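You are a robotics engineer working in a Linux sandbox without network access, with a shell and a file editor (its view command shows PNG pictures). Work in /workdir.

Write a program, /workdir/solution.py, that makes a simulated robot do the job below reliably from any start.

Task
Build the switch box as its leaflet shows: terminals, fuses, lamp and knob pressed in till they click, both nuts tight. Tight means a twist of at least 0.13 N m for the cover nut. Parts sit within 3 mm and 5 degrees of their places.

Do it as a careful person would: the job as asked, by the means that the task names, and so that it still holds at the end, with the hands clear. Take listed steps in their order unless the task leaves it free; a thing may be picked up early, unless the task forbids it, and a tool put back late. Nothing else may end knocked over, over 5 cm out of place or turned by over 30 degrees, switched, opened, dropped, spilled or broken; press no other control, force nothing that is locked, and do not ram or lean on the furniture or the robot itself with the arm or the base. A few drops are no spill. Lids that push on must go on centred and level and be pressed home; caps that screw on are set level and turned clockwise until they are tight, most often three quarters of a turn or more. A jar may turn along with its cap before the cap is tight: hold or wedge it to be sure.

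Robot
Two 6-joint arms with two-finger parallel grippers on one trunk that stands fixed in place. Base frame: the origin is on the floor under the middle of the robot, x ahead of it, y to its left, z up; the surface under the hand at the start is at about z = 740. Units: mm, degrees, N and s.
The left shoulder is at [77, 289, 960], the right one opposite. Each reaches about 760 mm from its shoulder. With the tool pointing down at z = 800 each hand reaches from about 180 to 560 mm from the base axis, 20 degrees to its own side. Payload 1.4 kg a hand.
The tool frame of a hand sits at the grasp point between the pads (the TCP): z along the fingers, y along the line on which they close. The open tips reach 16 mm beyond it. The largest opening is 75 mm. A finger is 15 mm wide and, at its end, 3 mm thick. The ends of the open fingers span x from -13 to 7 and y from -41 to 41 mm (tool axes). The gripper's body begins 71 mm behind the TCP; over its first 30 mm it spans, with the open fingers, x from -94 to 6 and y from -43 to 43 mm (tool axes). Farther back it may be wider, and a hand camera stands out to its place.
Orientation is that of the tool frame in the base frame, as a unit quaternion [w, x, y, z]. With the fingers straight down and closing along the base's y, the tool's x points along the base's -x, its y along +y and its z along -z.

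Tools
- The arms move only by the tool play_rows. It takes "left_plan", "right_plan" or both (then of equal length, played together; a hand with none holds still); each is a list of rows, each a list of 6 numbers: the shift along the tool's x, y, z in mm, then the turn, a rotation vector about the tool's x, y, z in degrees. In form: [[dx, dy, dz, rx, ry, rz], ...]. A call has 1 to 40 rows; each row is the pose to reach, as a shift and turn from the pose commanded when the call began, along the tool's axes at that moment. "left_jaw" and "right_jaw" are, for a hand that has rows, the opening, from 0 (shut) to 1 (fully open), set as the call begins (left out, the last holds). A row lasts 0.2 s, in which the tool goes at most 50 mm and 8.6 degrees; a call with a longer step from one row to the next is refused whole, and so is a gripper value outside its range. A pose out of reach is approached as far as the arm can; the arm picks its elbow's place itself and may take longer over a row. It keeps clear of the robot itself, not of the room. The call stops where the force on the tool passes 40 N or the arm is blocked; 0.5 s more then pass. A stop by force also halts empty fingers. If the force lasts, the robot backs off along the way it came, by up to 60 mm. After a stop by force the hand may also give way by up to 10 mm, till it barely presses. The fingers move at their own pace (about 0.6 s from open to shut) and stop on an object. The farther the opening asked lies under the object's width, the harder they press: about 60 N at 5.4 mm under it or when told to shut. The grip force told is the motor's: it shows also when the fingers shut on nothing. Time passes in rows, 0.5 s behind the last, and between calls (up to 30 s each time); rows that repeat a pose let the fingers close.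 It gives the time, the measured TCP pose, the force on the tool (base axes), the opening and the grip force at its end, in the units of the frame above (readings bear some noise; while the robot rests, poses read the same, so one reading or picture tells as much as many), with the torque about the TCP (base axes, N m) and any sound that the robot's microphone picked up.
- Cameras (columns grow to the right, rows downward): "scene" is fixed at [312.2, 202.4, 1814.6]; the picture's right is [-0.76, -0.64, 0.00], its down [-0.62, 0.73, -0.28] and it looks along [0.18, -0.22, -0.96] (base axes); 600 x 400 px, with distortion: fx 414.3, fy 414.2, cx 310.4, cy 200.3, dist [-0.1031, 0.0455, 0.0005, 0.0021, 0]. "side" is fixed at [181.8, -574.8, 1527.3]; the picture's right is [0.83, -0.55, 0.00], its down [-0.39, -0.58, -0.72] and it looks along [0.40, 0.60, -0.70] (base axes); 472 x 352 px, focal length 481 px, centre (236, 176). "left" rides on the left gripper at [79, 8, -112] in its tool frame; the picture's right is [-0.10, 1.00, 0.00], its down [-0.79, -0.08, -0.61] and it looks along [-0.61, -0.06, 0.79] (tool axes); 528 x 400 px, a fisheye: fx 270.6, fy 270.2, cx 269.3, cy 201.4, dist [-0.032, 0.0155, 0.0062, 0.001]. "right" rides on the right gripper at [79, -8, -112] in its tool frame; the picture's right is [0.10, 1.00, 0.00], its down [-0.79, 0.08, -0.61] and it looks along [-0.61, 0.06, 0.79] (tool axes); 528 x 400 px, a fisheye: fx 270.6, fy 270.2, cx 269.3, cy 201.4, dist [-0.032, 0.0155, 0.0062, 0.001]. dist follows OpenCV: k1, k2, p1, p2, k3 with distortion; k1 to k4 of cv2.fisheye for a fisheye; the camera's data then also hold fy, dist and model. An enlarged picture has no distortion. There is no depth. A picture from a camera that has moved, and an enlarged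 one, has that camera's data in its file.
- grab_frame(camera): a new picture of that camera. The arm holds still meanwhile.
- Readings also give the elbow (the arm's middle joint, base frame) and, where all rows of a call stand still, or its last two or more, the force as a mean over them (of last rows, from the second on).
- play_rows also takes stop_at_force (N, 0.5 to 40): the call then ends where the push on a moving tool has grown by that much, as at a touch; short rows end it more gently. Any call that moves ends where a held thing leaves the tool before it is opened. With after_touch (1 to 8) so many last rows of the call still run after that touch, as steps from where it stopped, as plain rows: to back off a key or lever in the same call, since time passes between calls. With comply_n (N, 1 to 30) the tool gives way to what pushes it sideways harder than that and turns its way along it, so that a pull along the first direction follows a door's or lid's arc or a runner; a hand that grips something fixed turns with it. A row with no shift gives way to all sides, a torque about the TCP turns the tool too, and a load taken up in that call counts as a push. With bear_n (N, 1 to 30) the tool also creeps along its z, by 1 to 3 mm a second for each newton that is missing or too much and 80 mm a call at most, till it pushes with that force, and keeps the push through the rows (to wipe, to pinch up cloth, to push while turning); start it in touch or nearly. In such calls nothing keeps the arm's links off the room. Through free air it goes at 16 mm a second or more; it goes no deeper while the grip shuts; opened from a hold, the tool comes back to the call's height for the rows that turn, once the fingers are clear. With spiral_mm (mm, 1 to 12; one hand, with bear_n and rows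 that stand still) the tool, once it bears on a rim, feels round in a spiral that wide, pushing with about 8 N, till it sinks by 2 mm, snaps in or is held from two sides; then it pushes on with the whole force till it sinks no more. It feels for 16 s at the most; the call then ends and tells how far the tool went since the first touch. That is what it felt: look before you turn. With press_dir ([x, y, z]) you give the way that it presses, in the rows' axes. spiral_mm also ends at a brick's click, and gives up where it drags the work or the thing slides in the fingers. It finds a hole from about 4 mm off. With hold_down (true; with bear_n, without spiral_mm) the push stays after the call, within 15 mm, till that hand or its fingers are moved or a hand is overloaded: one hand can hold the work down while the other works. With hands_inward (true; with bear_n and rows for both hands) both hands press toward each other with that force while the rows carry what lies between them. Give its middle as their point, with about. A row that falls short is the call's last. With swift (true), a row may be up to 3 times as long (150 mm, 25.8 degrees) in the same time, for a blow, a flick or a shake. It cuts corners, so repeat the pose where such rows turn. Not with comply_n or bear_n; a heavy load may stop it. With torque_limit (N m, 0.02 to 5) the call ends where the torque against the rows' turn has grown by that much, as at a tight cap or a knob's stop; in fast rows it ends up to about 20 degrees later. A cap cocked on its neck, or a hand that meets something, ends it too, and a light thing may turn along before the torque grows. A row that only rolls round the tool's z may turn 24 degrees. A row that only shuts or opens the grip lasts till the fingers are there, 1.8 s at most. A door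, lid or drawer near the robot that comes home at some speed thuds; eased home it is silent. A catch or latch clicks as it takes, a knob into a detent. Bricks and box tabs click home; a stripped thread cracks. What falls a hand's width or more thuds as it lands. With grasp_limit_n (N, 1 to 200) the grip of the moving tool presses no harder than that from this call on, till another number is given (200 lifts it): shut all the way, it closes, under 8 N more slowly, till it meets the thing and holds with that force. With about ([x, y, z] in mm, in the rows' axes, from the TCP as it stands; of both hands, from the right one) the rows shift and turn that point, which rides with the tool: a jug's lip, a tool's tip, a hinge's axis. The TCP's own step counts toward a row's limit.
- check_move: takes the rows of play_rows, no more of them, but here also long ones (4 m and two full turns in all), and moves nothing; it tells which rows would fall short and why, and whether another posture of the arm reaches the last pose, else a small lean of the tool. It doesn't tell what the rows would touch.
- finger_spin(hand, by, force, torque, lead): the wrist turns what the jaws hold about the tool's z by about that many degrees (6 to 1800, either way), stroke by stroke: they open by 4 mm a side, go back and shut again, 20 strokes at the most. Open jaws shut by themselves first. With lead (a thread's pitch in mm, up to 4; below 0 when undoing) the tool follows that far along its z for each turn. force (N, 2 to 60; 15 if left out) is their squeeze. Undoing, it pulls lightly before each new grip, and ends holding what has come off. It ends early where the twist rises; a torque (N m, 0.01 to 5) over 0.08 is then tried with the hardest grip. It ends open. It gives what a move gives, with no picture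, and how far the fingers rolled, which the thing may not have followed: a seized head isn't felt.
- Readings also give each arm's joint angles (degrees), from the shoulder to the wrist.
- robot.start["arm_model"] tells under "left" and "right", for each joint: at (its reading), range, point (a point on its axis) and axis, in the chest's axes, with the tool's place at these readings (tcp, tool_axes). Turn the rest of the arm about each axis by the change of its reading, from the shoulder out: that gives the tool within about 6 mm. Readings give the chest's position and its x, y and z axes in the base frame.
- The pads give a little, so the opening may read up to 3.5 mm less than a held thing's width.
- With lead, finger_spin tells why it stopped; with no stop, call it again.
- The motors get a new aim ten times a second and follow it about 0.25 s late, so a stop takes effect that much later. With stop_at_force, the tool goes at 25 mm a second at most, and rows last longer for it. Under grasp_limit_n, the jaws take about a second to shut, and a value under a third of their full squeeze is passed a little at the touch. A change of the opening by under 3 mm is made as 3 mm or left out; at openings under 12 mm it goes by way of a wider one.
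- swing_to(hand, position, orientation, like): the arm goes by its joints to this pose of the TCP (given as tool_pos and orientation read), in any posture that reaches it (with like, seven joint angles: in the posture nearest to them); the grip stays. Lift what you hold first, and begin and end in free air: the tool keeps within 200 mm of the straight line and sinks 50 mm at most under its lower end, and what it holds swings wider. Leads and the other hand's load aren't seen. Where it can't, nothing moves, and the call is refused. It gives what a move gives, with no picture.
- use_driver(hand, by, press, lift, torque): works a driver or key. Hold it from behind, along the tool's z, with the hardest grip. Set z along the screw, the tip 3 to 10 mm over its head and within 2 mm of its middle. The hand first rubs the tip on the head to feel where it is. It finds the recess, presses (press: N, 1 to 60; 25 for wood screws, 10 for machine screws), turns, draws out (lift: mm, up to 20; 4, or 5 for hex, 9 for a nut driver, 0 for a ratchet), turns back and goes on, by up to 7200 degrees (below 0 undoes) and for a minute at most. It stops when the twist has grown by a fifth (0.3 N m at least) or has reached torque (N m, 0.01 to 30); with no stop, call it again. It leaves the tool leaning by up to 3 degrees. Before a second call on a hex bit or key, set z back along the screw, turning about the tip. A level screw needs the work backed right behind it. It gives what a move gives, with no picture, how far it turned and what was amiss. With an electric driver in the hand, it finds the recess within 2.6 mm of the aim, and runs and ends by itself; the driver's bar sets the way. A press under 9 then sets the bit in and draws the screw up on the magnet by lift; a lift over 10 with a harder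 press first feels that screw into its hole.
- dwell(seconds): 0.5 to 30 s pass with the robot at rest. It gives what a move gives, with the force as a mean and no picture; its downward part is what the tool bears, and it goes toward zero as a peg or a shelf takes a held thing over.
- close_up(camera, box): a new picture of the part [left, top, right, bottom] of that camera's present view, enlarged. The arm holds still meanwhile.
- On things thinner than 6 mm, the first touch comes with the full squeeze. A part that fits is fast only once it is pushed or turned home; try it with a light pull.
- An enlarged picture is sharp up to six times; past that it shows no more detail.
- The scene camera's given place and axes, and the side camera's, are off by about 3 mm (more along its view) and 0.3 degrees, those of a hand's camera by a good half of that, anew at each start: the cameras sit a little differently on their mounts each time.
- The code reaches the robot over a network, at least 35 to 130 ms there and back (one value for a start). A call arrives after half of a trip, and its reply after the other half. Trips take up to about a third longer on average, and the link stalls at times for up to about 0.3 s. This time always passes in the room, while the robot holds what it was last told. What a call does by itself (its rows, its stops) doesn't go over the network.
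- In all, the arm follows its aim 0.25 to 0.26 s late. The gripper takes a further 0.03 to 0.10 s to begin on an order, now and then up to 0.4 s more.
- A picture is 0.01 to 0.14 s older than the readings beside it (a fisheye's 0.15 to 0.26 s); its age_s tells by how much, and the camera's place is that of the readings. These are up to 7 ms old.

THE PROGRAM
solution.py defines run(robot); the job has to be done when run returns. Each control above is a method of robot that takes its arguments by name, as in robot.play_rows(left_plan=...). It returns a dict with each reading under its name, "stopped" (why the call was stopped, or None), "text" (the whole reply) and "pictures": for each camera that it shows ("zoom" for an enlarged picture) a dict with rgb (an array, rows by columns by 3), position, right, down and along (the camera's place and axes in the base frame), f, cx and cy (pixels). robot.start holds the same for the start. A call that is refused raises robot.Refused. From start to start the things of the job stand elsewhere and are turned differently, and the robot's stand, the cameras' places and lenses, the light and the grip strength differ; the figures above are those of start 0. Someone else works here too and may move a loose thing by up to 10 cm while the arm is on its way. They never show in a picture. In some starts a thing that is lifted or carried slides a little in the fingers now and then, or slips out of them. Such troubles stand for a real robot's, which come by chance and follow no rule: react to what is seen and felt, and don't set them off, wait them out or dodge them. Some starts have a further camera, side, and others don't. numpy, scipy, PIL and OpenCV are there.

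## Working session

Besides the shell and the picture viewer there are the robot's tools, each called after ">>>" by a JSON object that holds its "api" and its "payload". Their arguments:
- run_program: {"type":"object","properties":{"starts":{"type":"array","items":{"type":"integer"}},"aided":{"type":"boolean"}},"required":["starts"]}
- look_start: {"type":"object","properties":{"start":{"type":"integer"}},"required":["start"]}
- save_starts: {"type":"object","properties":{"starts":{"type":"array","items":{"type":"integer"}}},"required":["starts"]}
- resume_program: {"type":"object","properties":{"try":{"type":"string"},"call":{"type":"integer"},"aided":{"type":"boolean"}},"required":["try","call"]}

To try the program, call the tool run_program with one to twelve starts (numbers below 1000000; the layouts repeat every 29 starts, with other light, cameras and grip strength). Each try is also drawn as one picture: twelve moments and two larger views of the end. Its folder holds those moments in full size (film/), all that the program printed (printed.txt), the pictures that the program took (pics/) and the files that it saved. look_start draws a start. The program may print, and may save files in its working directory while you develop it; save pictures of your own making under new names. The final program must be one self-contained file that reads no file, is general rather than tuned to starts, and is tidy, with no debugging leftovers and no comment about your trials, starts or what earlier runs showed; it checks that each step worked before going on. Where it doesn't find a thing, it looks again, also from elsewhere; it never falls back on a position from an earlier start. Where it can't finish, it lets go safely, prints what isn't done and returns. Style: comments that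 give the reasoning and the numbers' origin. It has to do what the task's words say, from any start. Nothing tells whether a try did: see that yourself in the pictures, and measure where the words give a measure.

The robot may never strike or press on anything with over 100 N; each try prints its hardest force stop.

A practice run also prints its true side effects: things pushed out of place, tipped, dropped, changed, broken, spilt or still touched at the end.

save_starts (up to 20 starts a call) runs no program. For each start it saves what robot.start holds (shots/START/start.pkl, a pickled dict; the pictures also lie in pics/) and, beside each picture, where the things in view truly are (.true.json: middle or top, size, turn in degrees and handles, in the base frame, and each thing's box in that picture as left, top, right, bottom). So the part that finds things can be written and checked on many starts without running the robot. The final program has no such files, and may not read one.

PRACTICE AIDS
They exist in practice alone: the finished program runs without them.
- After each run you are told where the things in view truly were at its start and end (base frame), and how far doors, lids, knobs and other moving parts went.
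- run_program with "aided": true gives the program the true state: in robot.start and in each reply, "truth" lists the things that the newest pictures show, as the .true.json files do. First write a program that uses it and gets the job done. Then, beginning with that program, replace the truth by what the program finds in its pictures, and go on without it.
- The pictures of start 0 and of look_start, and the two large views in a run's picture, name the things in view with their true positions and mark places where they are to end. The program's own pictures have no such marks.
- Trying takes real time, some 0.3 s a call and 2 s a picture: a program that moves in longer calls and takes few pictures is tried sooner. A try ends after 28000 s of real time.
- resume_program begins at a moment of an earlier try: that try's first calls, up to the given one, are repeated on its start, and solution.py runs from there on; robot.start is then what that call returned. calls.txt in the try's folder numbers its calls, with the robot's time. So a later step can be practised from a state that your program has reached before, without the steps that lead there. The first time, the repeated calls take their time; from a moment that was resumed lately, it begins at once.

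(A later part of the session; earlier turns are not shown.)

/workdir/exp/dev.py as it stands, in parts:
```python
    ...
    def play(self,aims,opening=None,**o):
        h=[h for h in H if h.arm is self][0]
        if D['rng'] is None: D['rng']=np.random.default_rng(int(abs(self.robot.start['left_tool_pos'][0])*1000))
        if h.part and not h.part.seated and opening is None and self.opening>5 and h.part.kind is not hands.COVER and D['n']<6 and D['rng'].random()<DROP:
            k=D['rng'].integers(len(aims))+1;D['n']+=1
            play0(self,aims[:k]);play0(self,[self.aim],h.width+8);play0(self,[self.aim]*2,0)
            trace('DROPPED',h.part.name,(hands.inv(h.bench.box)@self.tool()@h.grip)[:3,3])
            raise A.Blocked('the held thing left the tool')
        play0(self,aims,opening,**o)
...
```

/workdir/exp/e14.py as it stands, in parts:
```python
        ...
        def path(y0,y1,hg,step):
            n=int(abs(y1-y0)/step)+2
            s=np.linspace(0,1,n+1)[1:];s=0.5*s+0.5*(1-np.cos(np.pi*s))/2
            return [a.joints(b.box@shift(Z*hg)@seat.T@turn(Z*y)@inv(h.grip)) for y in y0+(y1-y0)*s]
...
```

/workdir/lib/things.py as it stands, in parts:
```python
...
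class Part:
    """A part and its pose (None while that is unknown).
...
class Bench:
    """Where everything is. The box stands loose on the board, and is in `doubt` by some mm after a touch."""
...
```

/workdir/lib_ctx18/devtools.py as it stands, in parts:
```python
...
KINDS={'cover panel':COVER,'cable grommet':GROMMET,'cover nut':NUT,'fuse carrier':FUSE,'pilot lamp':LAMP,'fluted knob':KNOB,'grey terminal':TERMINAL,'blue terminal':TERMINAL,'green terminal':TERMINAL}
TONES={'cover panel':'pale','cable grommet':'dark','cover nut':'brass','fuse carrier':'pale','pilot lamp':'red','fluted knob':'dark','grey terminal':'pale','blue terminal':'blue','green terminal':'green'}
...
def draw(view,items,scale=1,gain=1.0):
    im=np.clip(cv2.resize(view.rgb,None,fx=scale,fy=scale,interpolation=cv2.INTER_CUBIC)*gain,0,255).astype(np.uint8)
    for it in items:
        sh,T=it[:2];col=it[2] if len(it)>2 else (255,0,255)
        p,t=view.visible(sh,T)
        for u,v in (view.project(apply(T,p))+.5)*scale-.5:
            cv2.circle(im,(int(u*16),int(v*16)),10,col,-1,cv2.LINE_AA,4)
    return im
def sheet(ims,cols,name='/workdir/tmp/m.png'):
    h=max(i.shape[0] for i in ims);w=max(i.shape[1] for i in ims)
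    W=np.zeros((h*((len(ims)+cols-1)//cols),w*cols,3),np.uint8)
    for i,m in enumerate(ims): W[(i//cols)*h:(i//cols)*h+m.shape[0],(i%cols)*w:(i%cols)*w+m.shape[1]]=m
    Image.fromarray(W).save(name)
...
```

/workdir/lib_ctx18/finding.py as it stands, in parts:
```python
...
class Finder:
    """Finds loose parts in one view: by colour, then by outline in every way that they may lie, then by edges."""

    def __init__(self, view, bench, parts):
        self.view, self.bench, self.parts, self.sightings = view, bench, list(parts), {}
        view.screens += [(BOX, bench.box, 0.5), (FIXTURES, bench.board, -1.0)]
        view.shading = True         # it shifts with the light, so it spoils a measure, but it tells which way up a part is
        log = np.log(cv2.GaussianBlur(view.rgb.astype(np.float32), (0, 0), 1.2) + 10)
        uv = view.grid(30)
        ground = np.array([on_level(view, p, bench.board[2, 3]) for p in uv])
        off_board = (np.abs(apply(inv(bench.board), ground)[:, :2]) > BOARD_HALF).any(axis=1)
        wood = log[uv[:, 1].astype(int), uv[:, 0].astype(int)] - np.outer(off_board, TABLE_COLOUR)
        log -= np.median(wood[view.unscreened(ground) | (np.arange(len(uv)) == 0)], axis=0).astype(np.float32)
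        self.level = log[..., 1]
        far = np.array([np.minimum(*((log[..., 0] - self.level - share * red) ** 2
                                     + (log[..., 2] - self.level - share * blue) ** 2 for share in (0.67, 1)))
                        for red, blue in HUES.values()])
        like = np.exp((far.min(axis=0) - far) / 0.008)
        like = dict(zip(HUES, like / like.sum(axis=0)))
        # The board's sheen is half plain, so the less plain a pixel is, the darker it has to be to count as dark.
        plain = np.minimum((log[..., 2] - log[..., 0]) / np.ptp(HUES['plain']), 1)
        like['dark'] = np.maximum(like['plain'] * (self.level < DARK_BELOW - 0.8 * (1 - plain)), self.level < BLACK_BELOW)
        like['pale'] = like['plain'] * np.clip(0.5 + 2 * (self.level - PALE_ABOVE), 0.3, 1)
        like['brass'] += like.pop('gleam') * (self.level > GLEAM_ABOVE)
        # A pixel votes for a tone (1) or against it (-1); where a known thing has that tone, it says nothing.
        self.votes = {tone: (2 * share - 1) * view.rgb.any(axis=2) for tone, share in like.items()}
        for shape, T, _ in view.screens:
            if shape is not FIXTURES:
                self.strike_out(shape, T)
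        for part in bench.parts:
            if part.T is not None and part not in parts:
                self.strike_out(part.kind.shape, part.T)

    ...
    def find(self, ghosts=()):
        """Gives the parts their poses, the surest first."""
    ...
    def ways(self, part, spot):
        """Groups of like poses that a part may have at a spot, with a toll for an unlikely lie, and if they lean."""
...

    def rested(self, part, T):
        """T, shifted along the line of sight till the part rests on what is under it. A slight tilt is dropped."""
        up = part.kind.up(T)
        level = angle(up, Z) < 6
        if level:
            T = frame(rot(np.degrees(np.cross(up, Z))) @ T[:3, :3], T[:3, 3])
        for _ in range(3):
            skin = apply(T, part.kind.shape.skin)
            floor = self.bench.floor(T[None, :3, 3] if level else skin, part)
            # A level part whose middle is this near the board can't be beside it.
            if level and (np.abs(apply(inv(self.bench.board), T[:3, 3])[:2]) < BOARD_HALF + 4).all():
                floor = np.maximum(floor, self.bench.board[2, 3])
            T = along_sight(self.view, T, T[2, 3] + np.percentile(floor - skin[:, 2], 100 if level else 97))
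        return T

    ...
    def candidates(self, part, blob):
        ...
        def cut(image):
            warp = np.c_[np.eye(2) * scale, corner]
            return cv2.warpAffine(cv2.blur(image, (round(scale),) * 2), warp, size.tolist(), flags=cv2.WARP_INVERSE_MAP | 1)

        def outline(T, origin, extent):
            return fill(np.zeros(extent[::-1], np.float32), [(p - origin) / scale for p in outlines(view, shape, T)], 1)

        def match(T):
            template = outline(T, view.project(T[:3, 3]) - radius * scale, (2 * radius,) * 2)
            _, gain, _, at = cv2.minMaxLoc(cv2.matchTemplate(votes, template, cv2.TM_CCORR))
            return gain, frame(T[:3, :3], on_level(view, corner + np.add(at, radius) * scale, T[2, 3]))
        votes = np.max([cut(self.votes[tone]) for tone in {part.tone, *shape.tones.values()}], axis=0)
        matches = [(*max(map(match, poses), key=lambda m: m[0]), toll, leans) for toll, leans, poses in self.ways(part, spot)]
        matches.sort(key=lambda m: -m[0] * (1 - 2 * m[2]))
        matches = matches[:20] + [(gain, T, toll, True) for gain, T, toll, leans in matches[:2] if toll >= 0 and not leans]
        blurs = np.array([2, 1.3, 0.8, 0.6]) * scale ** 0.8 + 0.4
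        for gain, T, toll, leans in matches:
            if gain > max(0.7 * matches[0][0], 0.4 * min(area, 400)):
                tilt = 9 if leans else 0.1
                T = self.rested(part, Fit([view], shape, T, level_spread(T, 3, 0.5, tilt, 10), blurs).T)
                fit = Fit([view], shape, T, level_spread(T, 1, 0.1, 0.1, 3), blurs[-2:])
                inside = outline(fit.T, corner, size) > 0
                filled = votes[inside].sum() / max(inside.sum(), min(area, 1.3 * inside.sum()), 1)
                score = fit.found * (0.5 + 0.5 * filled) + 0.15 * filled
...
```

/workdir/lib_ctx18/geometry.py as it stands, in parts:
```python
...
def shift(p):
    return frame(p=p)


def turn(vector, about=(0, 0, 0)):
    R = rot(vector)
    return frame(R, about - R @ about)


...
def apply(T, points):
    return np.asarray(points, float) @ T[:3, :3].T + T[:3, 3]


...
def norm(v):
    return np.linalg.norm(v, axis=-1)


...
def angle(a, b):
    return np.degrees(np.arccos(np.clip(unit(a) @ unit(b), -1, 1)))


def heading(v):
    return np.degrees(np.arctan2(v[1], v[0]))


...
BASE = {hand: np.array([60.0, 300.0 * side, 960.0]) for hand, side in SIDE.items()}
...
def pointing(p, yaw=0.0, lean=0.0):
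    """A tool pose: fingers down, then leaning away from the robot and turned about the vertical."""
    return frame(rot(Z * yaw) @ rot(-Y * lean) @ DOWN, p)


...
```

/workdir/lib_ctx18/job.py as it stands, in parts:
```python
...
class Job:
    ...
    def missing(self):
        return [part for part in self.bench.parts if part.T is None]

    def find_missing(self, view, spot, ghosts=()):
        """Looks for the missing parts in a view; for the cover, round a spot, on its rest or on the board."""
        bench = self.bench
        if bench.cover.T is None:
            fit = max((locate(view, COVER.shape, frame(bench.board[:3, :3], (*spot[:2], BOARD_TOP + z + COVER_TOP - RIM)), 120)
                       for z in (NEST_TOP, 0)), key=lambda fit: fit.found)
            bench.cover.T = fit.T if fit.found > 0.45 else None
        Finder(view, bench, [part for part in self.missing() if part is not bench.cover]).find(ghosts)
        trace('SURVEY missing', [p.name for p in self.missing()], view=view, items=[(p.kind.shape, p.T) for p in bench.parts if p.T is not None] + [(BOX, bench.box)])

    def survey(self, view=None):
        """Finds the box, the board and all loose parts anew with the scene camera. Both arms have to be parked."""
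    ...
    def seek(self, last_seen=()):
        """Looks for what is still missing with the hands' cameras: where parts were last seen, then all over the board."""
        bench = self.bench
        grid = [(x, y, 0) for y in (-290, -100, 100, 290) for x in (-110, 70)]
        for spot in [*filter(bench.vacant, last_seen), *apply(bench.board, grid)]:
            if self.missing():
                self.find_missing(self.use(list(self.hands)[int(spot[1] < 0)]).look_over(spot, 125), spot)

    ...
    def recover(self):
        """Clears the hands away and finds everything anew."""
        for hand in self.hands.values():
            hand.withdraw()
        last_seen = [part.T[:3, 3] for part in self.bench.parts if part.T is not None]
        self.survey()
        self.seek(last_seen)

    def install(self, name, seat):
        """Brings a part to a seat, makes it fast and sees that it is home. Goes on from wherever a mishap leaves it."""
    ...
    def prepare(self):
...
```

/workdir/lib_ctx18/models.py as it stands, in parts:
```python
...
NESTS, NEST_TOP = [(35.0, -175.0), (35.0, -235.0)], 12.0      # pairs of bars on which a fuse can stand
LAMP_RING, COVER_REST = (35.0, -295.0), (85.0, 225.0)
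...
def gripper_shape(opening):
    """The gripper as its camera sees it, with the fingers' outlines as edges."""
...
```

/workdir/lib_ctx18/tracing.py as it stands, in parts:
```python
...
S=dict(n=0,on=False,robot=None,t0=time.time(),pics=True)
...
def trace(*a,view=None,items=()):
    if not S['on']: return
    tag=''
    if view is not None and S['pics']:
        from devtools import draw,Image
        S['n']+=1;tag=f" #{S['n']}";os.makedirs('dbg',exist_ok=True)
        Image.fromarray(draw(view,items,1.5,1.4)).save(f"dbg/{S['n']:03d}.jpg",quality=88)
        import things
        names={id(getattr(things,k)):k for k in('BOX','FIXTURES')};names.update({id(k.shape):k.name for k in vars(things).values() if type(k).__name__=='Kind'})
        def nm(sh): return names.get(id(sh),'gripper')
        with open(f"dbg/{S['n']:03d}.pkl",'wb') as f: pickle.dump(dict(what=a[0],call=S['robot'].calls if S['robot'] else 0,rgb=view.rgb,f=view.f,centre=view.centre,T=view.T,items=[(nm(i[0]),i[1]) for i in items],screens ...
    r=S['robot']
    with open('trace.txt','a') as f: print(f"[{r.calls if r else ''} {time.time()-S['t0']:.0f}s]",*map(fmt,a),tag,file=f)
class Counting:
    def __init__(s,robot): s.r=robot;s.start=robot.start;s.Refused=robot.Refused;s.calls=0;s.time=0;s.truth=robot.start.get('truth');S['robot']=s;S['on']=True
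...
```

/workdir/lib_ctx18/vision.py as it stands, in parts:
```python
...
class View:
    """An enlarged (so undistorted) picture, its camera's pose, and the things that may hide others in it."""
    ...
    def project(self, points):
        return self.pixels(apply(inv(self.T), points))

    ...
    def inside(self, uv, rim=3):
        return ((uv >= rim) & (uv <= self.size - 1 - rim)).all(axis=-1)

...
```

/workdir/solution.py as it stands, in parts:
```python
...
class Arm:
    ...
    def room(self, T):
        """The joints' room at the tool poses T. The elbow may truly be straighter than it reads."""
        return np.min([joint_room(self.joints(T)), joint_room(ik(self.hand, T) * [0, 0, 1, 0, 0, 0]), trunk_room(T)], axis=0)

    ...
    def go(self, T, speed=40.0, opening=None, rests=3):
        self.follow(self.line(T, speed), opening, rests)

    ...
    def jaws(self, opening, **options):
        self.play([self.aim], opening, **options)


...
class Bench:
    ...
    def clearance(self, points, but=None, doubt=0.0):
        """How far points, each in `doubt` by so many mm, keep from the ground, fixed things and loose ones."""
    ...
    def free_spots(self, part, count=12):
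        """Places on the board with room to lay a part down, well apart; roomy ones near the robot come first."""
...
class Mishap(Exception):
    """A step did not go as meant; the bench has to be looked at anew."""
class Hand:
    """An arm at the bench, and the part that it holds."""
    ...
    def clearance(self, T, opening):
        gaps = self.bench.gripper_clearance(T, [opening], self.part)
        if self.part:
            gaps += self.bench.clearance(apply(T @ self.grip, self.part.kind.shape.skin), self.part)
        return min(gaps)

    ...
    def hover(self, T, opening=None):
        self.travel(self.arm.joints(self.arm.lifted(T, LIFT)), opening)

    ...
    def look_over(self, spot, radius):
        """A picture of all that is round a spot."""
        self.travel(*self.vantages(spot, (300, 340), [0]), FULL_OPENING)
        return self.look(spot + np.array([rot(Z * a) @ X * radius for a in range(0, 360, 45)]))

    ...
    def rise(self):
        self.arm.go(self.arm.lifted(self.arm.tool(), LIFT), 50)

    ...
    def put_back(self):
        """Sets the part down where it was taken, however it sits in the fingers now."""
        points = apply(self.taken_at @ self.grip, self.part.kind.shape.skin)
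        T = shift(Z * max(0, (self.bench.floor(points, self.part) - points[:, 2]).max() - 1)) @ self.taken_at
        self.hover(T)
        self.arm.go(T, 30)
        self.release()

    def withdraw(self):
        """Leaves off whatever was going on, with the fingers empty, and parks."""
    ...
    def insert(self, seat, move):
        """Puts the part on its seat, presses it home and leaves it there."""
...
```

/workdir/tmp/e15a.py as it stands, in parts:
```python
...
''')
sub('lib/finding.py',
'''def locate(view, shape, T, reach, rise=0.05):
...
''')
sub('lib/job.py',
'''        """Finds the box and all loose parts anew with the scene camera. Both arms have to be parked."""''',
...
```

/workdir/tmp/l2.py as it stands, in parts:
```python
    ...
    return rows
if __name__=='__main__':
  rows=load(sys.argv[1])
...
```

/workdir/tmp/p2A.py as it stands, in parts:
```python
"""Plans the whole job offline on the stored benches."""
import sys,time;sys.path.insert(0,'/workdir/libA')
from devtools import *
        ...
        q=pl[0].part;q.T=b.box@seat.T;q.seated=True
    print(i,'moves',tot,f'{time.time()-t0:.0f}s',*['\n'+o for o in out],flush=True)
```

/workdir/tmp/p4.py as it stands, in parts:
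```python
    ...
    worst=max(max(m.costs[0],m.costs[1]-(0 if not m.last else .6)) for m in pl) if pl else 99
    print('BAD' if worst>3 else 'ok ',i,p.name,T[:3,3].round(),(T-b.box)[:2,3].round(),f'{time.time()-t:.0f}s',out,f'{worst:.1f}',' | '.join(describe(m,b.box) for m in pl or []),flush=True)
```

View /workdir/tmp/m.png

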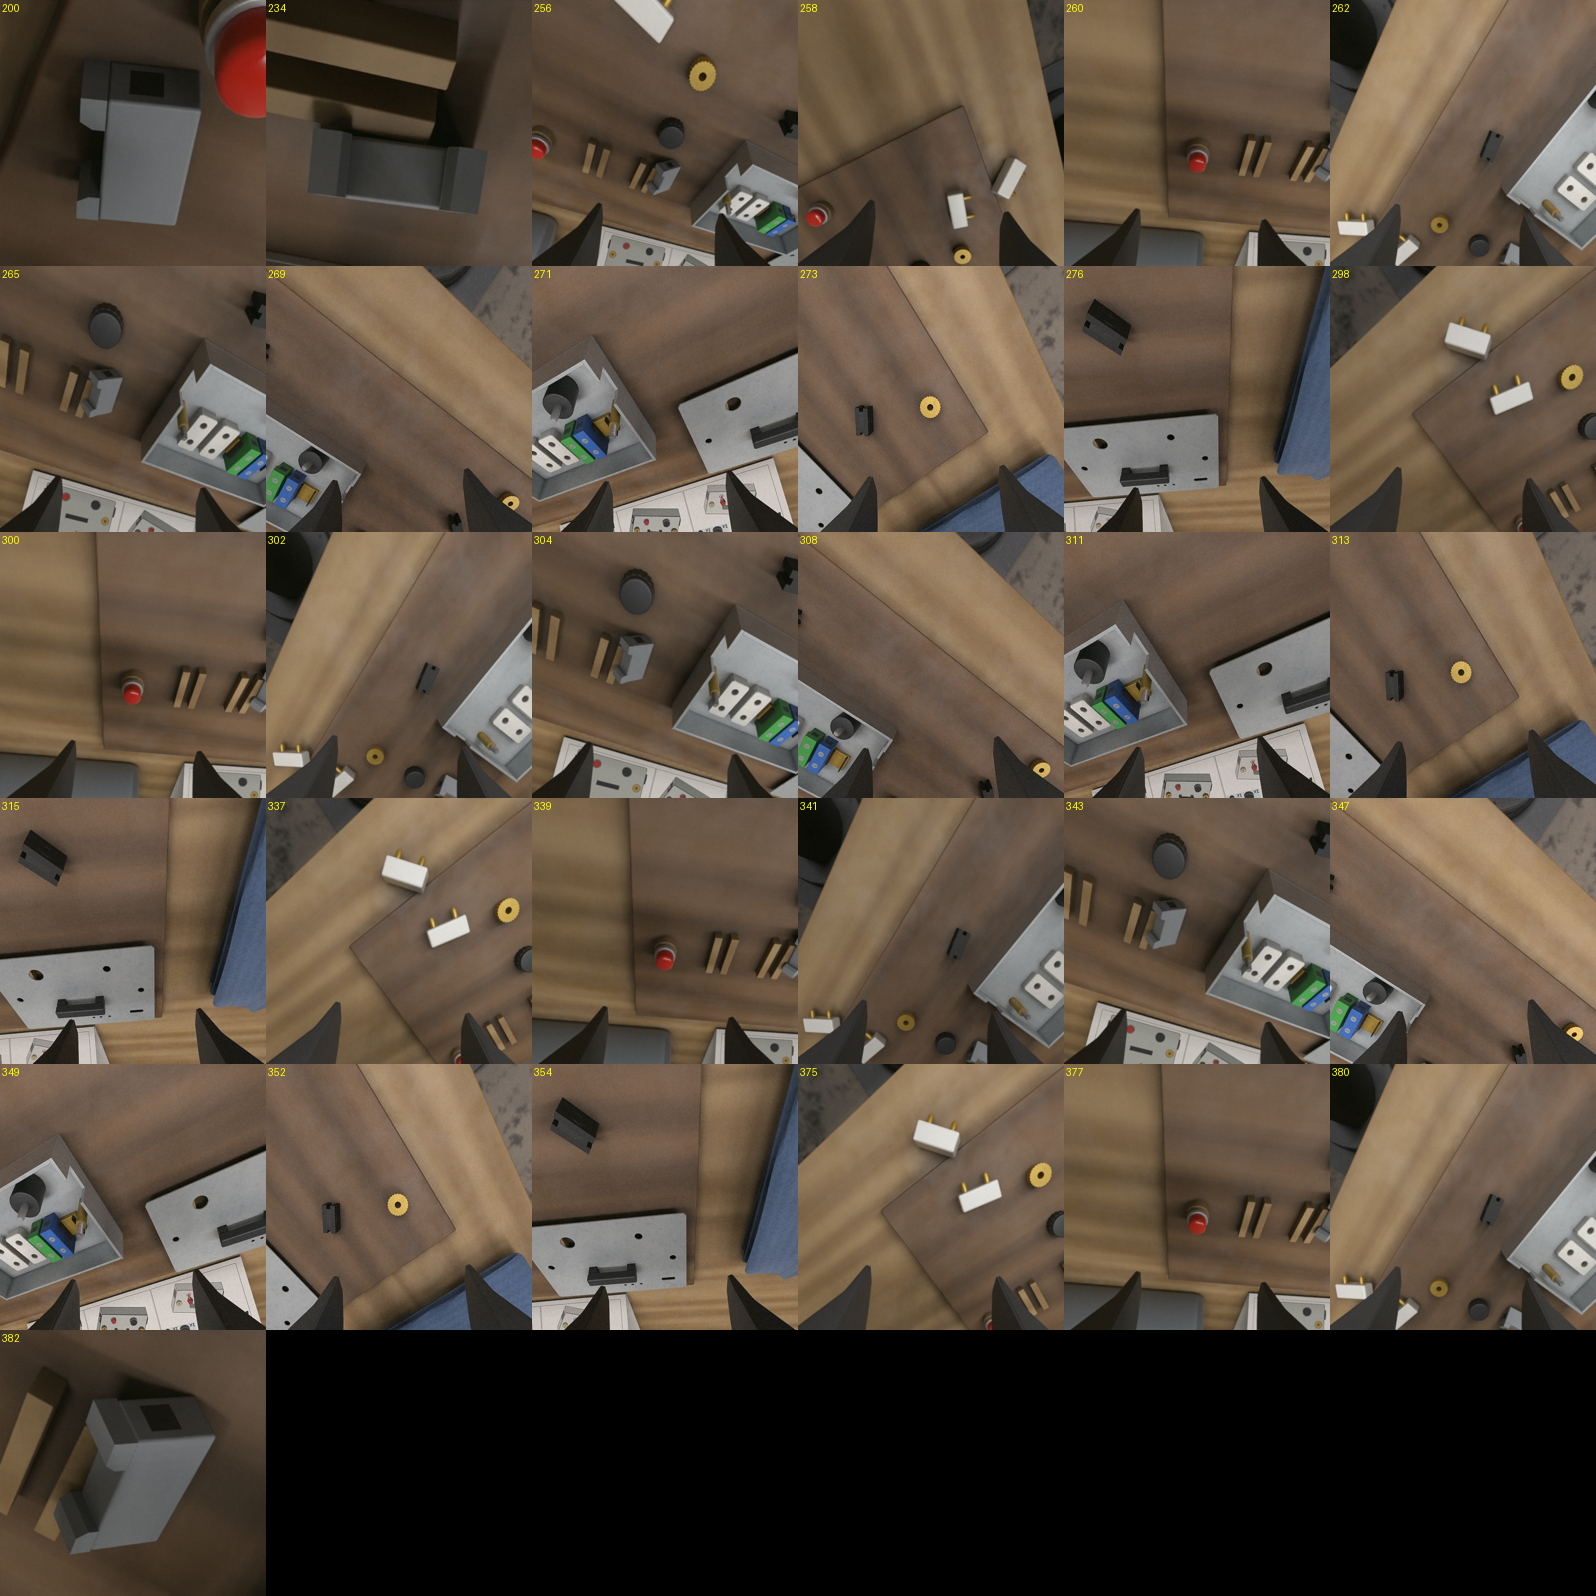

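```bash
cd /workdir; cp -r lib lib_ctx19; ls -d runs/055* runs/06[1-6]*; cat runs/055*/solution.py | head -60; cat lib/vision.py
```

```text
runs/055_start246
runs/061_start278
runs/062_start278
runs/063_start278
runs/064_start278
runs/065_start278
runs/066_start278
import sys;sys.path.insert(0,'/workdir/snap')
import job,numpy as np
from tracing import *
def run(robot):
    r=Counting(robot);pics={}
    for c in ('scene','left','right'):
        reply=robot.grab_frame(camera=c);pics.update(reply['pictures'])
    r.start=dict(robot.start,**{k:v for k,v in reply.items() if k!='pictures'});r.start['pictures']=pics
    j=job.Job(r);b=j.bench
    for arm,hand in j.hands.items(): arm.swing(hand.parked)
    view=j.find_board()
    for p,seat in j.steps[:2]: p.T=b.box@seat.T;p.seated=p.done=p.fast=True
    j.survey(view)
    for hand in j.hands.values(): j.use(hand.arm).calibrate()
    p,seat=j.steps[2];print(p.T[:3,3]);print(j.install(p.name,seat))
    for hand in j.hands.values(): hand.withdraw()
from models import *

# ----------------------------------------------------------------------------------------------------
# Fitting shapes to pictures
# ----------------------------------------------------------------------------------------------------


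def camera_frame(picture):
    axes = np.array([picture['right'], picture['down'], picture['along']], float).T
    return frame(Rotation.from_matrix(axes).as_matrix(), picture['position'])


def lens_pixels(picture, points):
    """Where points (camera's frame) show in a camera's whole picture, with its lens's distortion."""
    ray = points[:, :2] / np.maximum(points[:, 2:], 1)
    r = norm(ray)[:, None] + 1e-9
    d = picture.get('dist', np.zeros(4))
    if picture.get('model') == 'fisheye':
        t = np.arctan(r)
        ray = ray * t / r * (1 + d[0] * t ** 2 + d[1] * t ** 4 + d[2] * t ** 6 + d[3] * t ** 8)
    else:
        ray = ray * (1 + d[0] * np.minimum(r, 1) ** 2 + d[1] * np.minimum(r, 1) ** 4)
    return ray * [picture['f'], picture.get('fy', picture['f'])] + [picture['cx'], picture['cy']]


def zoom_box(picture, points, least=0):
    """The part of a camera's picture to enlarge so that it shows the points, if any of them are in view."""
    size = np.array(picture['rgb'].shape[1::-1])
    uv = np.clip(lens_pixels(picture, points), 0, size)
    # An enlarged picture gains detail up to six times.
    form = np.ones(2) if picture.get('model') == 'fisheye' else size / size[0]
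    half = np.minimum(form * max((np.ptp(uv, axis=0) / form).max() / 2 + 3, size[0] / 12, least), size / 2)
    middle = np.clip((uv.min(axis=0) + uv.max(axis=0)) / 2, half, size - half)
    return [int(v) for v in np.r_[middle - half, middle + half]]


def sample(image, uv):
    return cv2.remap(image, np.float32(uv[None]), None, cv2.INTER_LINEAR, borderMode=cv2.BORDER_REPLICATE)[0].astype(float)


class View:
    """An enlarged (so undistorted) picture, its camera's pose, and the things that may hide others in it."""

    def __init__(self, picture, T, screens=()):
        self.rgb, self.T, self.screens = picture['rgb'], T, list(screens)
        self.f, self.centre = picture['f'], np.array([picture['cx'], picture['cy']]) - 0.5
        self.size, self.shading = np.array(self.rgb.shape[1::-1]), False
        self.tone = cv2.GaussianBlur(self.rgb.astype(np.float32), (0, 0), 0.8) + 25

    def pixels(self, points):
        """Pixels of points that are given in the camera's frame."""
        return points[..., :2] / np.maximum(points[..., 2:], 1) * self.f + self.centre

    def project(self, points):
        return self.pixels(apply(inv(self.T), points))

    def rays(self, uv):
        return np.c_[(np.atleast_2d(uv) - self.centre) / self.f, np.ones(len(np.atleast_2d(uv)))] @ self.T[:3, :3].T

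    def grid(self, n):
        """Pixels that are spread evenly over the picture, n by n."""
        return (np.array(list(np.ndindex(n, n))) + 0.5) / n * self.size

    def inside(self, uv, rim=3):
        return ((uv >= rim) & (uv <= self.size - 1 - rim)).all(axis=-1)

    def unscreened(self, points):
        """Which points no screen hides."""
        free = np.ones(len(points), bool)
        for shape, place, grow in self.screens:
            back = inv(place)
            free[free] = ~shape.hides(apply(back, points[free]), apply(back, self.T[:3, 3]), grow)
        return free

    def visible(self, shape, T):
        """Points and tangents (shape's frame) of the edges that can be seen with the shape at T."""
        eye = apply(inv(T), self.T[:3, 3])
        points, tangents = shape.edges(eye, self.shading)
        end_on = np.abs((unit(points - eye) * tangents).sum(axis=1)) > 0.97
        keep = np.flatnonzero(self.inside(self.project(apply(T, points))) & ~end_on)
        keep = keep[~shape.hides(points[keep], eye)]
        keep = keep[self.unscreened(apply(T, points[keep]))]
        return points[keep], tangents[keep]

    def normals(self, points, tangents):
        """Pixels of edge points (camera's frame) and the edges' normals in the picture."""
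        uv = self.pixels(points)
        along = unit(self.pixels(points + 0.2 * tangents) - uv)
        return uv, np.c_[-along[:, 1], along[:, 0]]

    def crossings(self, uv, normal, reach):
        """Edges met within `reach` pixels along each normal: their offsets and their weights (0 to 1)."""
        steps = np.arange(-reach - 2, reach + 3)
        along = np.c_[normal[:, 1], -normal[:, 0]]
        profile = 0
        for side in (-2, 0, 2):
            at = (uv[:, None] + side * along[:, None] + steps[:, None] * normal[:, None]).astype(np.float32)
            profile = profile + cv2.remap(self.tone, at, None, cv2.INTER_LINEAR, borderMode=cv2.BORDER_REPLICATE) / 3
        slope = norm(profile[:, 2:] - profile[:, :-2])
        before, here, after = slope[:, :-2], slope[:, 1:-1], slope[:, 2:]
        peak = (here > before) & (here >= after)
        offset = steps[2:-2] + peak * 0.5 * (before - after) / np.minimum(before - 2 * here + after, -1e-6)
        # An edge is to count alike in light and shade. A step of 8 % is about three times the pictures' grain.
        step = norm((profile[:, 3:-1] - profile[:, 1:-3]) / profile[:, 2:-2])
        return offset, peak * step ** 3 / (step ** 3 + 0.08 ** 3)

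    def misses(self, points, tangents, T, blur):
        """Each edge point's miss in pixels, its weight, and its derivative by a twist in the shape's frame.

        Edges that are found farther off than about `blur` pixels count little."""
        C = inv(self.T) @ T
        seen = apply(C, points)
        uv, normal = self.normals(seen, tangents @ C[:3, :3].T)
        offset, weight = self.crossings(uv, normal, int(2.5 * blur) + 1)
        weight = weight * np.exp(-0.5 * (offset / blur) ** 2)
        miss = (weight * offset).sum(axis=1) / (weight.sum(axis=1) + 1e-6)
        slope = np.c_[normal, -(normal * seen[:, :2]).sum(axis=1) / seen[:, 2]] * self.f / seen[:, 2:] @ C[:3, :3]
        return miss, weight.max(axis=1), np.c_[slope, np.radians(np.cross(points, slope))]


class Fit:
    """A shape moved from T till its edges lie on those of the pictures.

    `spread` is the covariance (or six deviations) of the twist, in the shape's frame, by which the shape may
    differ from `prior`. `found` is the share of its `count` visible edge points that the pictures show."""

    def __init__(self, views, shape, T, spread, blurs=(6, 4, 2.5, 1.5, 1.2), prior=None):
        prior = T if prior is None else prior
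        spread = np.asarray(spread, float)
        stiff = np.linalg.inv(spread) if spread.ndim == 2 else np.diag(spread ** -2.0)
        found, self.information = np.zeros(0), np.zeros((6, 6))
        for blur in blurs:
            seen = [(view, *view.visible(shape, T)) for view in views]
            seen = [s for s in seen if len(s[1]) > 3]
            for _ in range(3 if seen else 0):
                terms = [view.misses(points, tangents, T, blur) for view, points, tangents in seen]
                miss, found, slope = (np.concatenate(x) for x in zip(*terms))
                # Neighbouring points err alike, so each counts as a measure to two blurs only.
                weighted = slope * found[:, None] / (2 * blur) ** 2
                self.information = weighted.T @ slope
                pull = weighted.T @ miss - stiff @ untwist(inv(prior) @ T)
                T = T @ twist(np.linalg.solve(self.information + stiff, pull))
        self.T, self.count, self.found = T, len(found), found.sum() / max(len(found), 1)
        self.shown = found, [apply(T, points) for _, points, _ in seen]
        self.change = untwist(inv(prior) @ T)
        self.strain = float(self.change @ stiff @ self.change)
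        self.spread = np.linalg.inv(self.information + stiff)

    def evidence(self, view, cell):
        """The length of edges, in cells of so many pixels, that speak for the fit, less those that speak against it.

        Edges that fall together in the picture count once."""
        found, points = self.shown
        if not len(points):
            return 0.0
        cells = np.unique(view.project(points[0]) // cell, axis=0, return_inverse=True)[1].ravel()
        return (np.bincount(cells, found) / np.bincount(cells) - 0.35).sum()


def search(view, shape, T, reach, turns=(0,), count=3):
    """Poses of the shape whose edges suit the picture best, up to `reach` pixels aside and turned by `turns`."""
    small = cv2.resize(np.log(view.tone), None, fx=0.5, fy=0.5, interpolation=cv2.INTER_AREA)
    gx, gy = (cv2.Sobel(small, cv2.CV_32F, *d, scale=0.25) for d in ((1, 0), (0, 1)))
    whole = np.sqrt((gx ** 2 + gy ** 2).sum(axis=2))
    n = int(reach / 2)
    maps = []
    for a in np.arange(12) * np.pi / 12:
        across = norm(gx * np.cos(a) + gy * np.sin(a))
        suits = (across / (whole + 1e-6)) ** 8 * whole ** 2 / (whole ** 2 + 0.15 ** 2)
        maps.append(np.pad(cv2.GaussianBlur(suits.astype(np.float32), (0, 0), 1.2), n))
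    points, tangents = view.visible(shape, T)
    if len(points) < 4:
        return [T]
    some = slice(None, None, 1 + len(points) // 300)
    middle = apply(inv(view.T) @ T, points.mean(axis=0))
    results = []
    for degrees in turns:
        C = turn(unit(middle) * degrees) @ inv(view.T) @ T
        uv, normal = view.normals(apply(C, points[some]), tangents[some] @ C[:3, :3].T)
        kind = np.round(np.arctan2(normal[:, 1], normal[:, 0]) * 12 / np.pi).astype(int) % 12
        score = np.zeros((2 * n + 1, 2 * n + 1), np.float32)
        for (u, v), k in zip((uv[view.inside(uv)] / 2).astype(int), kind[view.inside(uv)]):
            score += maps[k][v:v + 2 * n + 1, u:u + 2 * n + 1]
        for v, u in np.argwhere((score == cv2.dilate(score, np.ones((5, 5)))) & (score > 0.7 * score.max())):
            aim = np.r_[(view.pixels(middle) + 2 * np.array([u - n, v - n]) - view.centre) / view.f, 1]
            results.append((score[v, u], view.T @ turn(np.degrees(np.cross(unit(middle), unit(aim)))) @ C))
    results.sort(key=lambda result: -result[0])
    return [pose for _, pose in results[:count]] or [T]


def scene_view(robot, points, zoom, scale):
    """Enlarged scene pictures that cover the points, joined into one view straight down with `scale` pixels a mm."""
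    lens = robot.grab_frame(camera='scene')['pictures']['scene']
    size, axes = np.array(lens['rgb'].shape[1::-1]), camera_frame(lens)[:3, :3]
    T = frame(np.c_[-Y, -X, -Z], lens['position'])
    f = scale * (T[2, 3] - points[:, 2].min())
    seen = apply(inv(T), points)
    uv = seen[:, :2] / seen[:, 2:] * f
    lens_matrix = np.c_[np.eye(3, 2) * f, np.r_[-uv.min(axis=0), 1]]
    rgb = np.zeros((*np.ptp(uv, axis=0).astype(int)[::-1], 3), np.uint8)
    # The tiles overlap by an eighth, since an enlarged picture doesn't bend as the whole one does.
    uv = np.clip(lens_pixels(lens, apply(inv(camera_frame(lens)), points)), 0, size)
    half, pitch = size / zoom / 2, size / zoom * 7 / 8
    for tile in np.unique((uv - uv.min(axis=0)) // pitch, axis=0):
        middle = np.clip(uv.min(axis=0) + (tile + 0.5) * pitch, half, size - half)
        picture = robot.close_up(camera='scene', box=[int(v) for v in np.r_[middle - half, middle + half]])['pictures']['zoom']
        view = View(picture, camera_frame(picture))
        # Each picture has its own exposure; that of the whole one is taken for all.
        some = view.grid(30)
        whole = sample(lens['rgb'], lens_pixels(lens, view.rays(some) @ axes * 1000))
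        gain = np.median((whole + 1) / (sample(view.rgb, some) + 1))
        warp = lens_matrix @ T[:3, :3].T @ view.T[:3, :3] @ np.linalg.inv(np.c_[np.eye(3, 2) * view.f, np.r_[view.centre, 1]])
        cv2.warpPerspective(cv2.convertScaleAbs(view.rgb, alpha=gain), warp, rgb.shape[1::-1], rgb,
                            cv2.INTER_LINEAR, cv2.BORDER_TRANSPARENT)
    return View({'rgb': rgb, 'f': f, 'cx': lens_matrix[0, 2] + 0.5, 'cy': lens_matrix[1, 2] + 0.5}, T)
```

```bash
cd /workdir; python3 - <<'E'
def sub(p,old,new):
    s=open(p).read();assert s.count(old)==1,(p,old,s.count(old));open(p,'w').write(s.replace(old,new))
f='lib/finding.py'
sub(f,'''    def __init__(self, view, bench, parts):
        self.view, self.bench, self.parts, self.sightings = view, bench, list(parts), {}
''','''    def __init__(self, view, bench, parts, close=False):
        self.view, self.bench, self.parts, self.close, self.sightings = view, bench, list(parts), close, {}
''')
sub(f,'''    def rested(self, part, T):
''','''    def falls(self, part, spot):
        """More such groups, 20 degrees apart, for a close view: a fallen part may lean any way on what is beside it."""
        if self.close and min(self.bench.clearance(spot[None] + 6 * Z, part)[1:]) < 22:
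            for tilt, yaws in itertools.product(range(10, 180, 20), np.split(np.arange(0, 360, 15), 4)):
                for roll in np.arange(0, 360 / len(part.kind.twins), 20 / np.sin(np.radians(tilt))):
                    yield 0.06, True, [shift(spot + 12 * Z) @ turn(Z * yaw) @ turn(X * tilt) @ turn(Z * roll) for yaw in yaws]

    def rested(self, part, T):
''')
sub(f,'''        votes = np.max([cut(self.votes[tone]) for tone in {part.tone, *shape.tones.values()}], axis=0)
        matches = [(*max(map(match, poses), key=lambda m: m[0]), toll, leans) for toll, leans, poses in self.ways(part, spot)]
        matches.sort(key=lambda m: -m[0] * (1 - 2 * m[2]))
        matches = matches[:20] + [(gain, T, toll, True) for gain, T, toll, leans in matches[:2] if toll >= 0 and not leans]
''','''
        def ranked(groups):
            bests = [(*max(map(match, poses), key=lambda m: m[0]), toll, leans) for toll, leans, poses in groups]
            return sorted(bests, key=lambda m: -m[0] * (1 - 2 * m[2]))
        votes = np.max([cut(self.votes[tone]) for tone in {part.tone, *shape.tones.values()}], axis=0)
        matches = ranked(self.ways(part, spot))
        matches = matches[:20] + [(gain, T, toll, True) for gain, T, toll, leans in matches[:2] if toll >= 0 and not leans]
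        matches += ranked(self.falls(part, spot))[:40]
''')
j='lib/job.py'
sub(j,"def find_missing(self, view, spot, ghosts=()):","def find_missing(self, view, spot, ghosts=(), close=False):")
sub(j,"if part is not bench.cover]).find(ghosts)","if part is not bench.cover], close).find(ghosts)")
sub(j,".look_over(spot, 125), spot)",".look_over(spot, 125), spot, close=True)")
E
cat > exp/drop.py <<'E'
"""Dev: lets parts fall on the fixtures' edges from a low height and sees whether they are found and taken again."""
import sys,os,pickle,time;sys.path.insert(0,'/workdir/snap')
import job,hands,finding,tracing,numpy as np
from job import *
from tracing import *
DROPS=3
ORDER=[2,3,0,5,7,10]
class Next(BaseException): pass
def truth(name=None):
    t=S['robot'].truth or []
    t=t if isinstance(t,list) else t['things']
    return [x for x in t if name in (None,x['name'])]
def brief(name): return [(x['centre'],x['yaw'],x['tilt']) for x in truth(name)]
def save(j,view,tag):
    os.makedirs('data',exist_ok=True);n=len(os.listdir('data'));b=j.bench
    import things
    names={id(getattr(things,k)):k for k in('BOX','FIXTURES')};names.update({id(k.shape):k.name for k in vars(things).values() if type(k).__name__=='Kind'})
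    pickle.dump(dict(tag=tag,rgb=view.rgb,f=view.f,centre=view.centre,T=view.T,
        screens=[(names.get(id(sh),'gripper'),T,g,2*(abs(sh.hulls[0][0,1])-.4)) for sh,T,g in view.screens],board=b.board,box=b.box,
        parts=[(p.name,p.T,p.seated) for p in b.parts],truth=truth()),open(f'data/{n:03d}.pkl','wb'))
def run(robot):
    r=Counting(robot);j=Job(r);b=j.bench;rng=np.random.default_rng(int(abs(robot.start['left_tool_pos'][0])*1000))
    D=dict(n=0,at=None)
    def drop(h,*a):
        part,arm=h.part,h.arm;D['n']+=1;last=D['n']>DROPS
        print('  taken',flush=True)
        for k in range(3000):
            if last: spot=b.free_spots(part)[0][:3,3] if k==0 else spot
            elif arm.hand=='right' or k<1500:
                x,y=[*NESTS,*NESTS,LAMP_RING][rng.integers(5)]
                spot=apply(b.board,(x+rng.uniform(-28,15),y+rng.choice([-1,1])*rng.uniform(10,17),0))
            else: spot=apply(b.board,(COVER_REST[0]-62+rng.uniform(-4,2),COVER_REST[1]+rng.uniform(-60,60),0))
            T=pointing(spot,heading(spot-BASE[arm.hand]),rng.uniform(5,40))@turn(Z*rng.uniform(-100,100))
            pts=apply(T@h.grip,part.kind.shape.skin)
            T=shift(np.r_[spot[:2]-(T@h.grip)[:2,3],b.board[2,3]+(6 if last else 19)-pts[:,2].min()])@T
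            if arm.room(T)>4 and h.clearance(T,h.width+14)>2: break
        else: print('  no place');h.put_back();raise Next
        h.hover(T);arm.go(T);arm.load=0,None;arm.jaws(h.width+14);h.part=None;h.rise()
        part.T=None
        for hand in j.hands.values(): hand.withdraw()
        if last: j.survey();raise Next
        view=h.look_over(spot,125);save(j,view,('drop',part.name,spot));print('DROP',part.name,[x for x in brief(part.name) if norm(np.subtract(x[0],spot))<70],flush=True)
        raise Mishap('dropped')
    hands.Hand.lay=drop;hands.Hand.insert=drop
    fm=Job.find_missing
    def find_missing(self,view,spot,ghosts=(),close=False):
        miss=self.missing()
        if len(miss)<4: save(self,view,('seek',[p.name for p in miss],spot))
        t=time.time();fm(self,view,spot,ghosts,close)
        if close and len(miss)<4: print('   seek',f'{time.time()-t:.0f}s',[(p.name[:5],None if p.T is None else (p.T[:3,3].round(),round(angle(p.T[:3,2],Z)))) for p in miss],flush=True)
    Job.find_missing=find_missing
    j.prepare();t0=time.time()
    for k in ORDER:
        p,seat=j.steps[k];D['n']=0
        try: print('GAVE UP',j.install(p.name,seat),brief(p.name));j.recover()
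        except Next: pass
        if time.time()-t0>780: break
E
rm -rf snap; cp -r lib snap; cp exp/drop.py solution.py; grep -n "def pointing" -A8 lib/geometry.py; sed -n 1,20p lib/models.py
```

```text
161:def pointing(p, yaw=0.0, lean=0.0):
162-    """A tool pose: fingers down, then leaning away from the robot and turned about the vertical."""
163-    return frame(rot(Z * yaw) @ rot(-Y * lean) @ DOWN, p)
164-
165-
166-def weight_torques(hand, q):
167-    """Rough torques (N m) of the links' weights on the joints; only their pattern matters."""
168-    T, points, axes = chain(hand, q)
169-    masses = np.array([0, 1.2, 1.0, 0.45, 0.4, 0.7])
from shapes import *

# ----------------------------------------------------------------------------------------------------
# The things. All sizes were measured in enlarged pictures. The box's frame has its origin on the board
# under the box's middle; the switch is at its -x side and the rail at its +y end.
# ----------------------------------------------------------------------------------------------------

RIM, COVER_TOP, STUD_TOP, SHAFT_TOP = 42.0, 44.5, 58.0, 55.0
RAIL_X, RAIL_TOP, HOLDER_TOP = 15.95, 11.0, 18.0
SLOTS, HOLDERS, STUDS = (16.0, 33.0, 50.0), (-15.9, -45.9), (76.0, -76.0)     # their y
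NOTCH_X, NOTCH_Y, NOTCH_FLOOR = -30.0, 90.0, 20.0
SHAFT, LAMP_HOLE = (-36.0, 40.0), (-36.0, -40.0)
BOARD, BOARD_HALF = 12.0, np.array([160.0, 330.0])      # its thickness, and half its size round the box
NESTS, NEST_TOP = [(35.0, -175.0), (35.0, -235.0)], 12.0      # pairs of bars on which a fuse can stand
LAMP_RING, COVER_REST = (35.0, -295.0), (85.0, 225.0)


def box_shape():
    s = Shape(2.0)
    for m in (1, -1):
```

>>> {"api": "run_program", "payload": {"starts": [19], "aided": true}}

```text
start 19: the program ran to its end; ended at 886 s after 488 calls; force stops 0; side effects: none; picture: runs/071_start19/film.png
truly, at the start (base frame, mm): cable grommet middle [465.0, 306.0, 765.0], turned 140.0 degrees; cable grommet middle [423.0, 7.0, 765.0], turned 14.0 degrees; cover panel middle [606.0, 295.0, 776.0], turned -90.0 degrees; grey terminal middle [602.0, -231.0, 759.0], turned 109.0 degrees; blue terminal middle [506.0, -172.0, 759.0], turned 24.0 degrees; green terminal middle [605.0, -82.0, 759.0], turned -16.0 degrees; fuse carrier middle [404.0, -161.0, 761.0], turned 165.0 degrees; cover nut middle [399.0, 337.0, 759.0], turned -19.0 degrees; fuse carrier middle [340.0, -166.0, 755.0], turned -180.0 degrees; cover nut middle [427.0, -102.0, 759.0], turned -84.0 degrees; pilot lamp middle [556.0, -225.0, 768.0], turned 90.0 degrees; fluted knob middle [488.0, -100.0, 760.0], turned 90.0 degrees; switch box middle [521.0, 70.0, 781.0], turned -90.0 degrees; assembly board middle [521.0, 70.0, 752.0], turned -90.0 degrees
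truly, at the end (base frame, mm): cable grommet middle [465.0, 306.0, 765.0], turned 140.0 degrees; cable grommet middle [423.0, 7.0, 765.0], turned 14.0 degrees; cover panel middle [606.0, 295.0, 776.0], turned -90.0 degrees; grey terminal middle [392.0, 84.0, 759.0], turned -80.0 degrees; blue terminal middle [502.0, -170.0, 759.0], turned 20.0 degrees; green terminal middle [605.0, -82.0, 759.0], turned -16.0 degrees; fuse carrier middle [386.0, 184.0, 761.0], turned -131.0 degrees; cover nut middle [399.0, 337.0, 759.0], turned -19.0 degrees; fuse carrier middle [340.0, -166.0, 755.0], turned -180.0 degrees; cover nut middle [427.0, -102.0, 759.0], turned -84.0 degrees; pilot lamp middle [556.0, -225.0, 768.0], turned 90.0 degrees; fluted knob middle [488.0, -100.0, 760.0], turned 90.0 degrees; ear defenders middle [100.0, -800.0, 1001.0], turned 170.0 degrees; safety goggles middle [-100.0, -700.0, 997.0], turned -170.0 degrees; top tool cabinet drawer middle [-100.0, -667.0, 872.0], slid to 0.0 (shut 0.0, open 375.0); folded work shirt middle [489.0, 596.0, 769.0], turned -89.0 degrees
truly, parts that move: top tool cabinet drawer slides from 0 (shut) to 375 (open) mm: 0 at the start, 0 to 0 on the way, 0 at the end
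   seek 0s [('pilot', None)]
   seek 2s [('pilot', (array([ 563., -224.,  768.]), 19))]
  taken
DROP grey terminal [([540.0, -70.0, 765.0], 87.0, 98)]
grey terminal: dropped
  taken
DROP grey terminal [([542.0, -180.0, 772.0], 25.0, 93)]
grey terminal: dropped
grey terminal: the grey terminal is not where it was
   seek 9s [('grey ', (array([ 554., -175.,  759.]), 90))]
grey terminal: the grey terminal is not where it was
   seek 8s [('grey ', (array([ 554., -176.,  759.]), 90))]
grey terminal: the grey terminal is not where it was
   seek 8s [('grey ', (array([ 550., -174.,  771.]), 90))]
  taken
DROP grey terminal [([540.0, -135.0, 759.0], 73.0, 90)]
grey terminal: dropped
  taken
  taken
DROP fuse carrier [([534.0, -186.0, 769.0], -92.0, 90)]
fuse carrier: dropped
fuse carrier: the fingers meet something at the fuse carrier
  taken
DROP fuse carrier [([538.0, -74.0, 766.0], 89.0, 180)]
fuse carrier: dropped
  taken
DROP fuse carrier [([553.0, -132.0, 761.0], -136.0, 90)]
fuse carrier: dropped
  taken
```

```bash
cd /workdir; cat > tmp/f5.py <<'E'
"""Runs the finder on the views that exp/drop.py saved."""
import sys,os;sys.path.insert(0,os.environ.get('LIB','/workdir/lib'))
from devtools import *
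from job import *
import tracing,things
def load(f):
    d=pickle.load(open(f,'rb'))
    def sh(n,w=0): return gripper_shape(round(w)) if n=='gripper' else getattr(things,n) if n.isupper() else getattr(things,n.upper()).shape
    v=View(dict(rgb=d['rgb'],f=d['f'],cx=d['centre'][0]+.5,cy=d['centre'][1]+.5),d['T'],[(sh(n,w),T,g) for n,T,g,w in d['screens']])
    parts=[Part(n,KINDS[n],TONES[n],T) for n,T,s in d['parts']]
    for p,(n,T,s) in zip(parts,d['parts']): p.seated=s
    return d,v,Bench(parts,d['board'],d['box'])
def crop(f,c,p,n):
    k=min(3,5/(f.f/norm(c-f.T[:3,3])));c=f.project(c);S=260
    v=View(dict(rgb=cv2.warpAffine(f.rgb,np.array([[k,0,S/2-k*c[0]],[0,k,S/2-k*c[1]]]),(S,S),flags=cv2.INTER_CUBIC),f=f.f*k,cx=(f.centre[0]-c[0])*k+S/2+.5,cy=(f.centre[1]-c[1])*k+S/2+.5),f.T)
    return cv2.putText(draw(v,[(p.kind.shape,p.T)] if p.T is not None else [],1,1.3),str(n),(3,18),0,.5,(255,255,0),1)
if __name__=='__main__':
    ims=[]
    if '-t' in sys.argv:
        os.chdir('/workdir/tmp');os.path.exists('trace.txt') and os.remove('trace.txt');tracing.S['on']=True
    for f in [a for a in sys.argv[1:] if a.endswith('pkl')]:
        d,v,b=load(f if f[0]=='/' else '/workdir/'+f);miss=[p for p in b.parts if p.T is None];hand=d['T'][2,3]<1400
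        if not hand and '-s' not in sys.argv: continue
        t0=time.time();Finder(v,b,miss,*([hand] if 'LIB' not in os.environ else [])).find();tag=f.split('/')[-3][:3]+'/'+f.split('/')[-1][:3]
        th=d['truth'];box=[t for t in th if t['name']=='switch box'];off=b.box[:3,3]*[1,1,0]-np.array(box[0]['centre'])*[1,1,0] if box else D0 if 'D0' in globals() else 0*Z
        D0=off
        for p in miss:
            ts=[t for t in th if t['name']==p.name]
            at=p.T[:3,3] if p.T is not None else d['tag'][2]
            t=min(ts,key=lambda t:norm(t['centre']+off-at),default=None)
            if p.T is None:
                if t and v.inside(v.project(t['centre']+off),20) and all(q.T is None or norm(q.T[:3,3]-t['centre']-off)>12 for q in b.parts): print(tag,p.name,'MISSED',t['centre'],t['tilt']);ims.append(crop(v,t['centre']+off,p,tag))
                continue
            e=p.T[:3,3]-off-t['centre'] if t else 99*Z;dt=angle(p.T[:3,2],Z)-(t['tilt'] if t else 0)
            print(tag,d['tag'][0],p.name[:9],f'{time.time()-t0:.0f}s',t and t['centre'],t and t['tilt'],'err',e.round(0),round(dt),'BAD' if norm(e)>6 or abs(dt)>9 else '',flush=True)
            ims.append(crop(v,p.T[:3,3],p,tag))
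    if ims: sheet(ims,6,'/workdir/tmp/'+os.environ.get('OUT','m')+'.png')
E
python3 tmp/f5.py runs/071*/data/*.pkl
```

```text
071/001 seek pilot lam 2s [556.0, -225.0, 768.0] 0 err [ 3.  0. -0.] 19 BAD
071/002 drop grey term 3s [540.0, -70.0, 765.0] 98 err [ 2.  3. -3.] -2 
071/003 drop grey term 3s [542.0, -180.0, 772.0] 93 err [ 1. -0. -2.] 2 
071/004 seek grey term 10s [542.0, -180.0, 772.0] 93 err [  8.   4. -13.] -3 BAD
071/005 seek grey term 8s [542.0, -180.0, 772.0] 93 err [  8.   3. -13.] -3 BAD
071/006 seek grey term 8s [542.0, -180.0, 772.0] 93 err [ 4.  5. -1.] -3 BAD
071/007 drop grey term 9s [540.0, -135.0, 759.0] 90 err [-1.  0.  0.] 0 
071/008 drop fuse carr 3s [534.0, -186.0, 769.0] 90 err [ 5.  4. -0.] -62 BAD
071/009 drop fuse carr 6s [538.0, -74.0, 766.0] 180 err [1. 0. 0.] 0 
071/010 drop fuse carr 6s [553.0, -132.0, 761.0] 90 err [-0.  1.  0.] 0 
```

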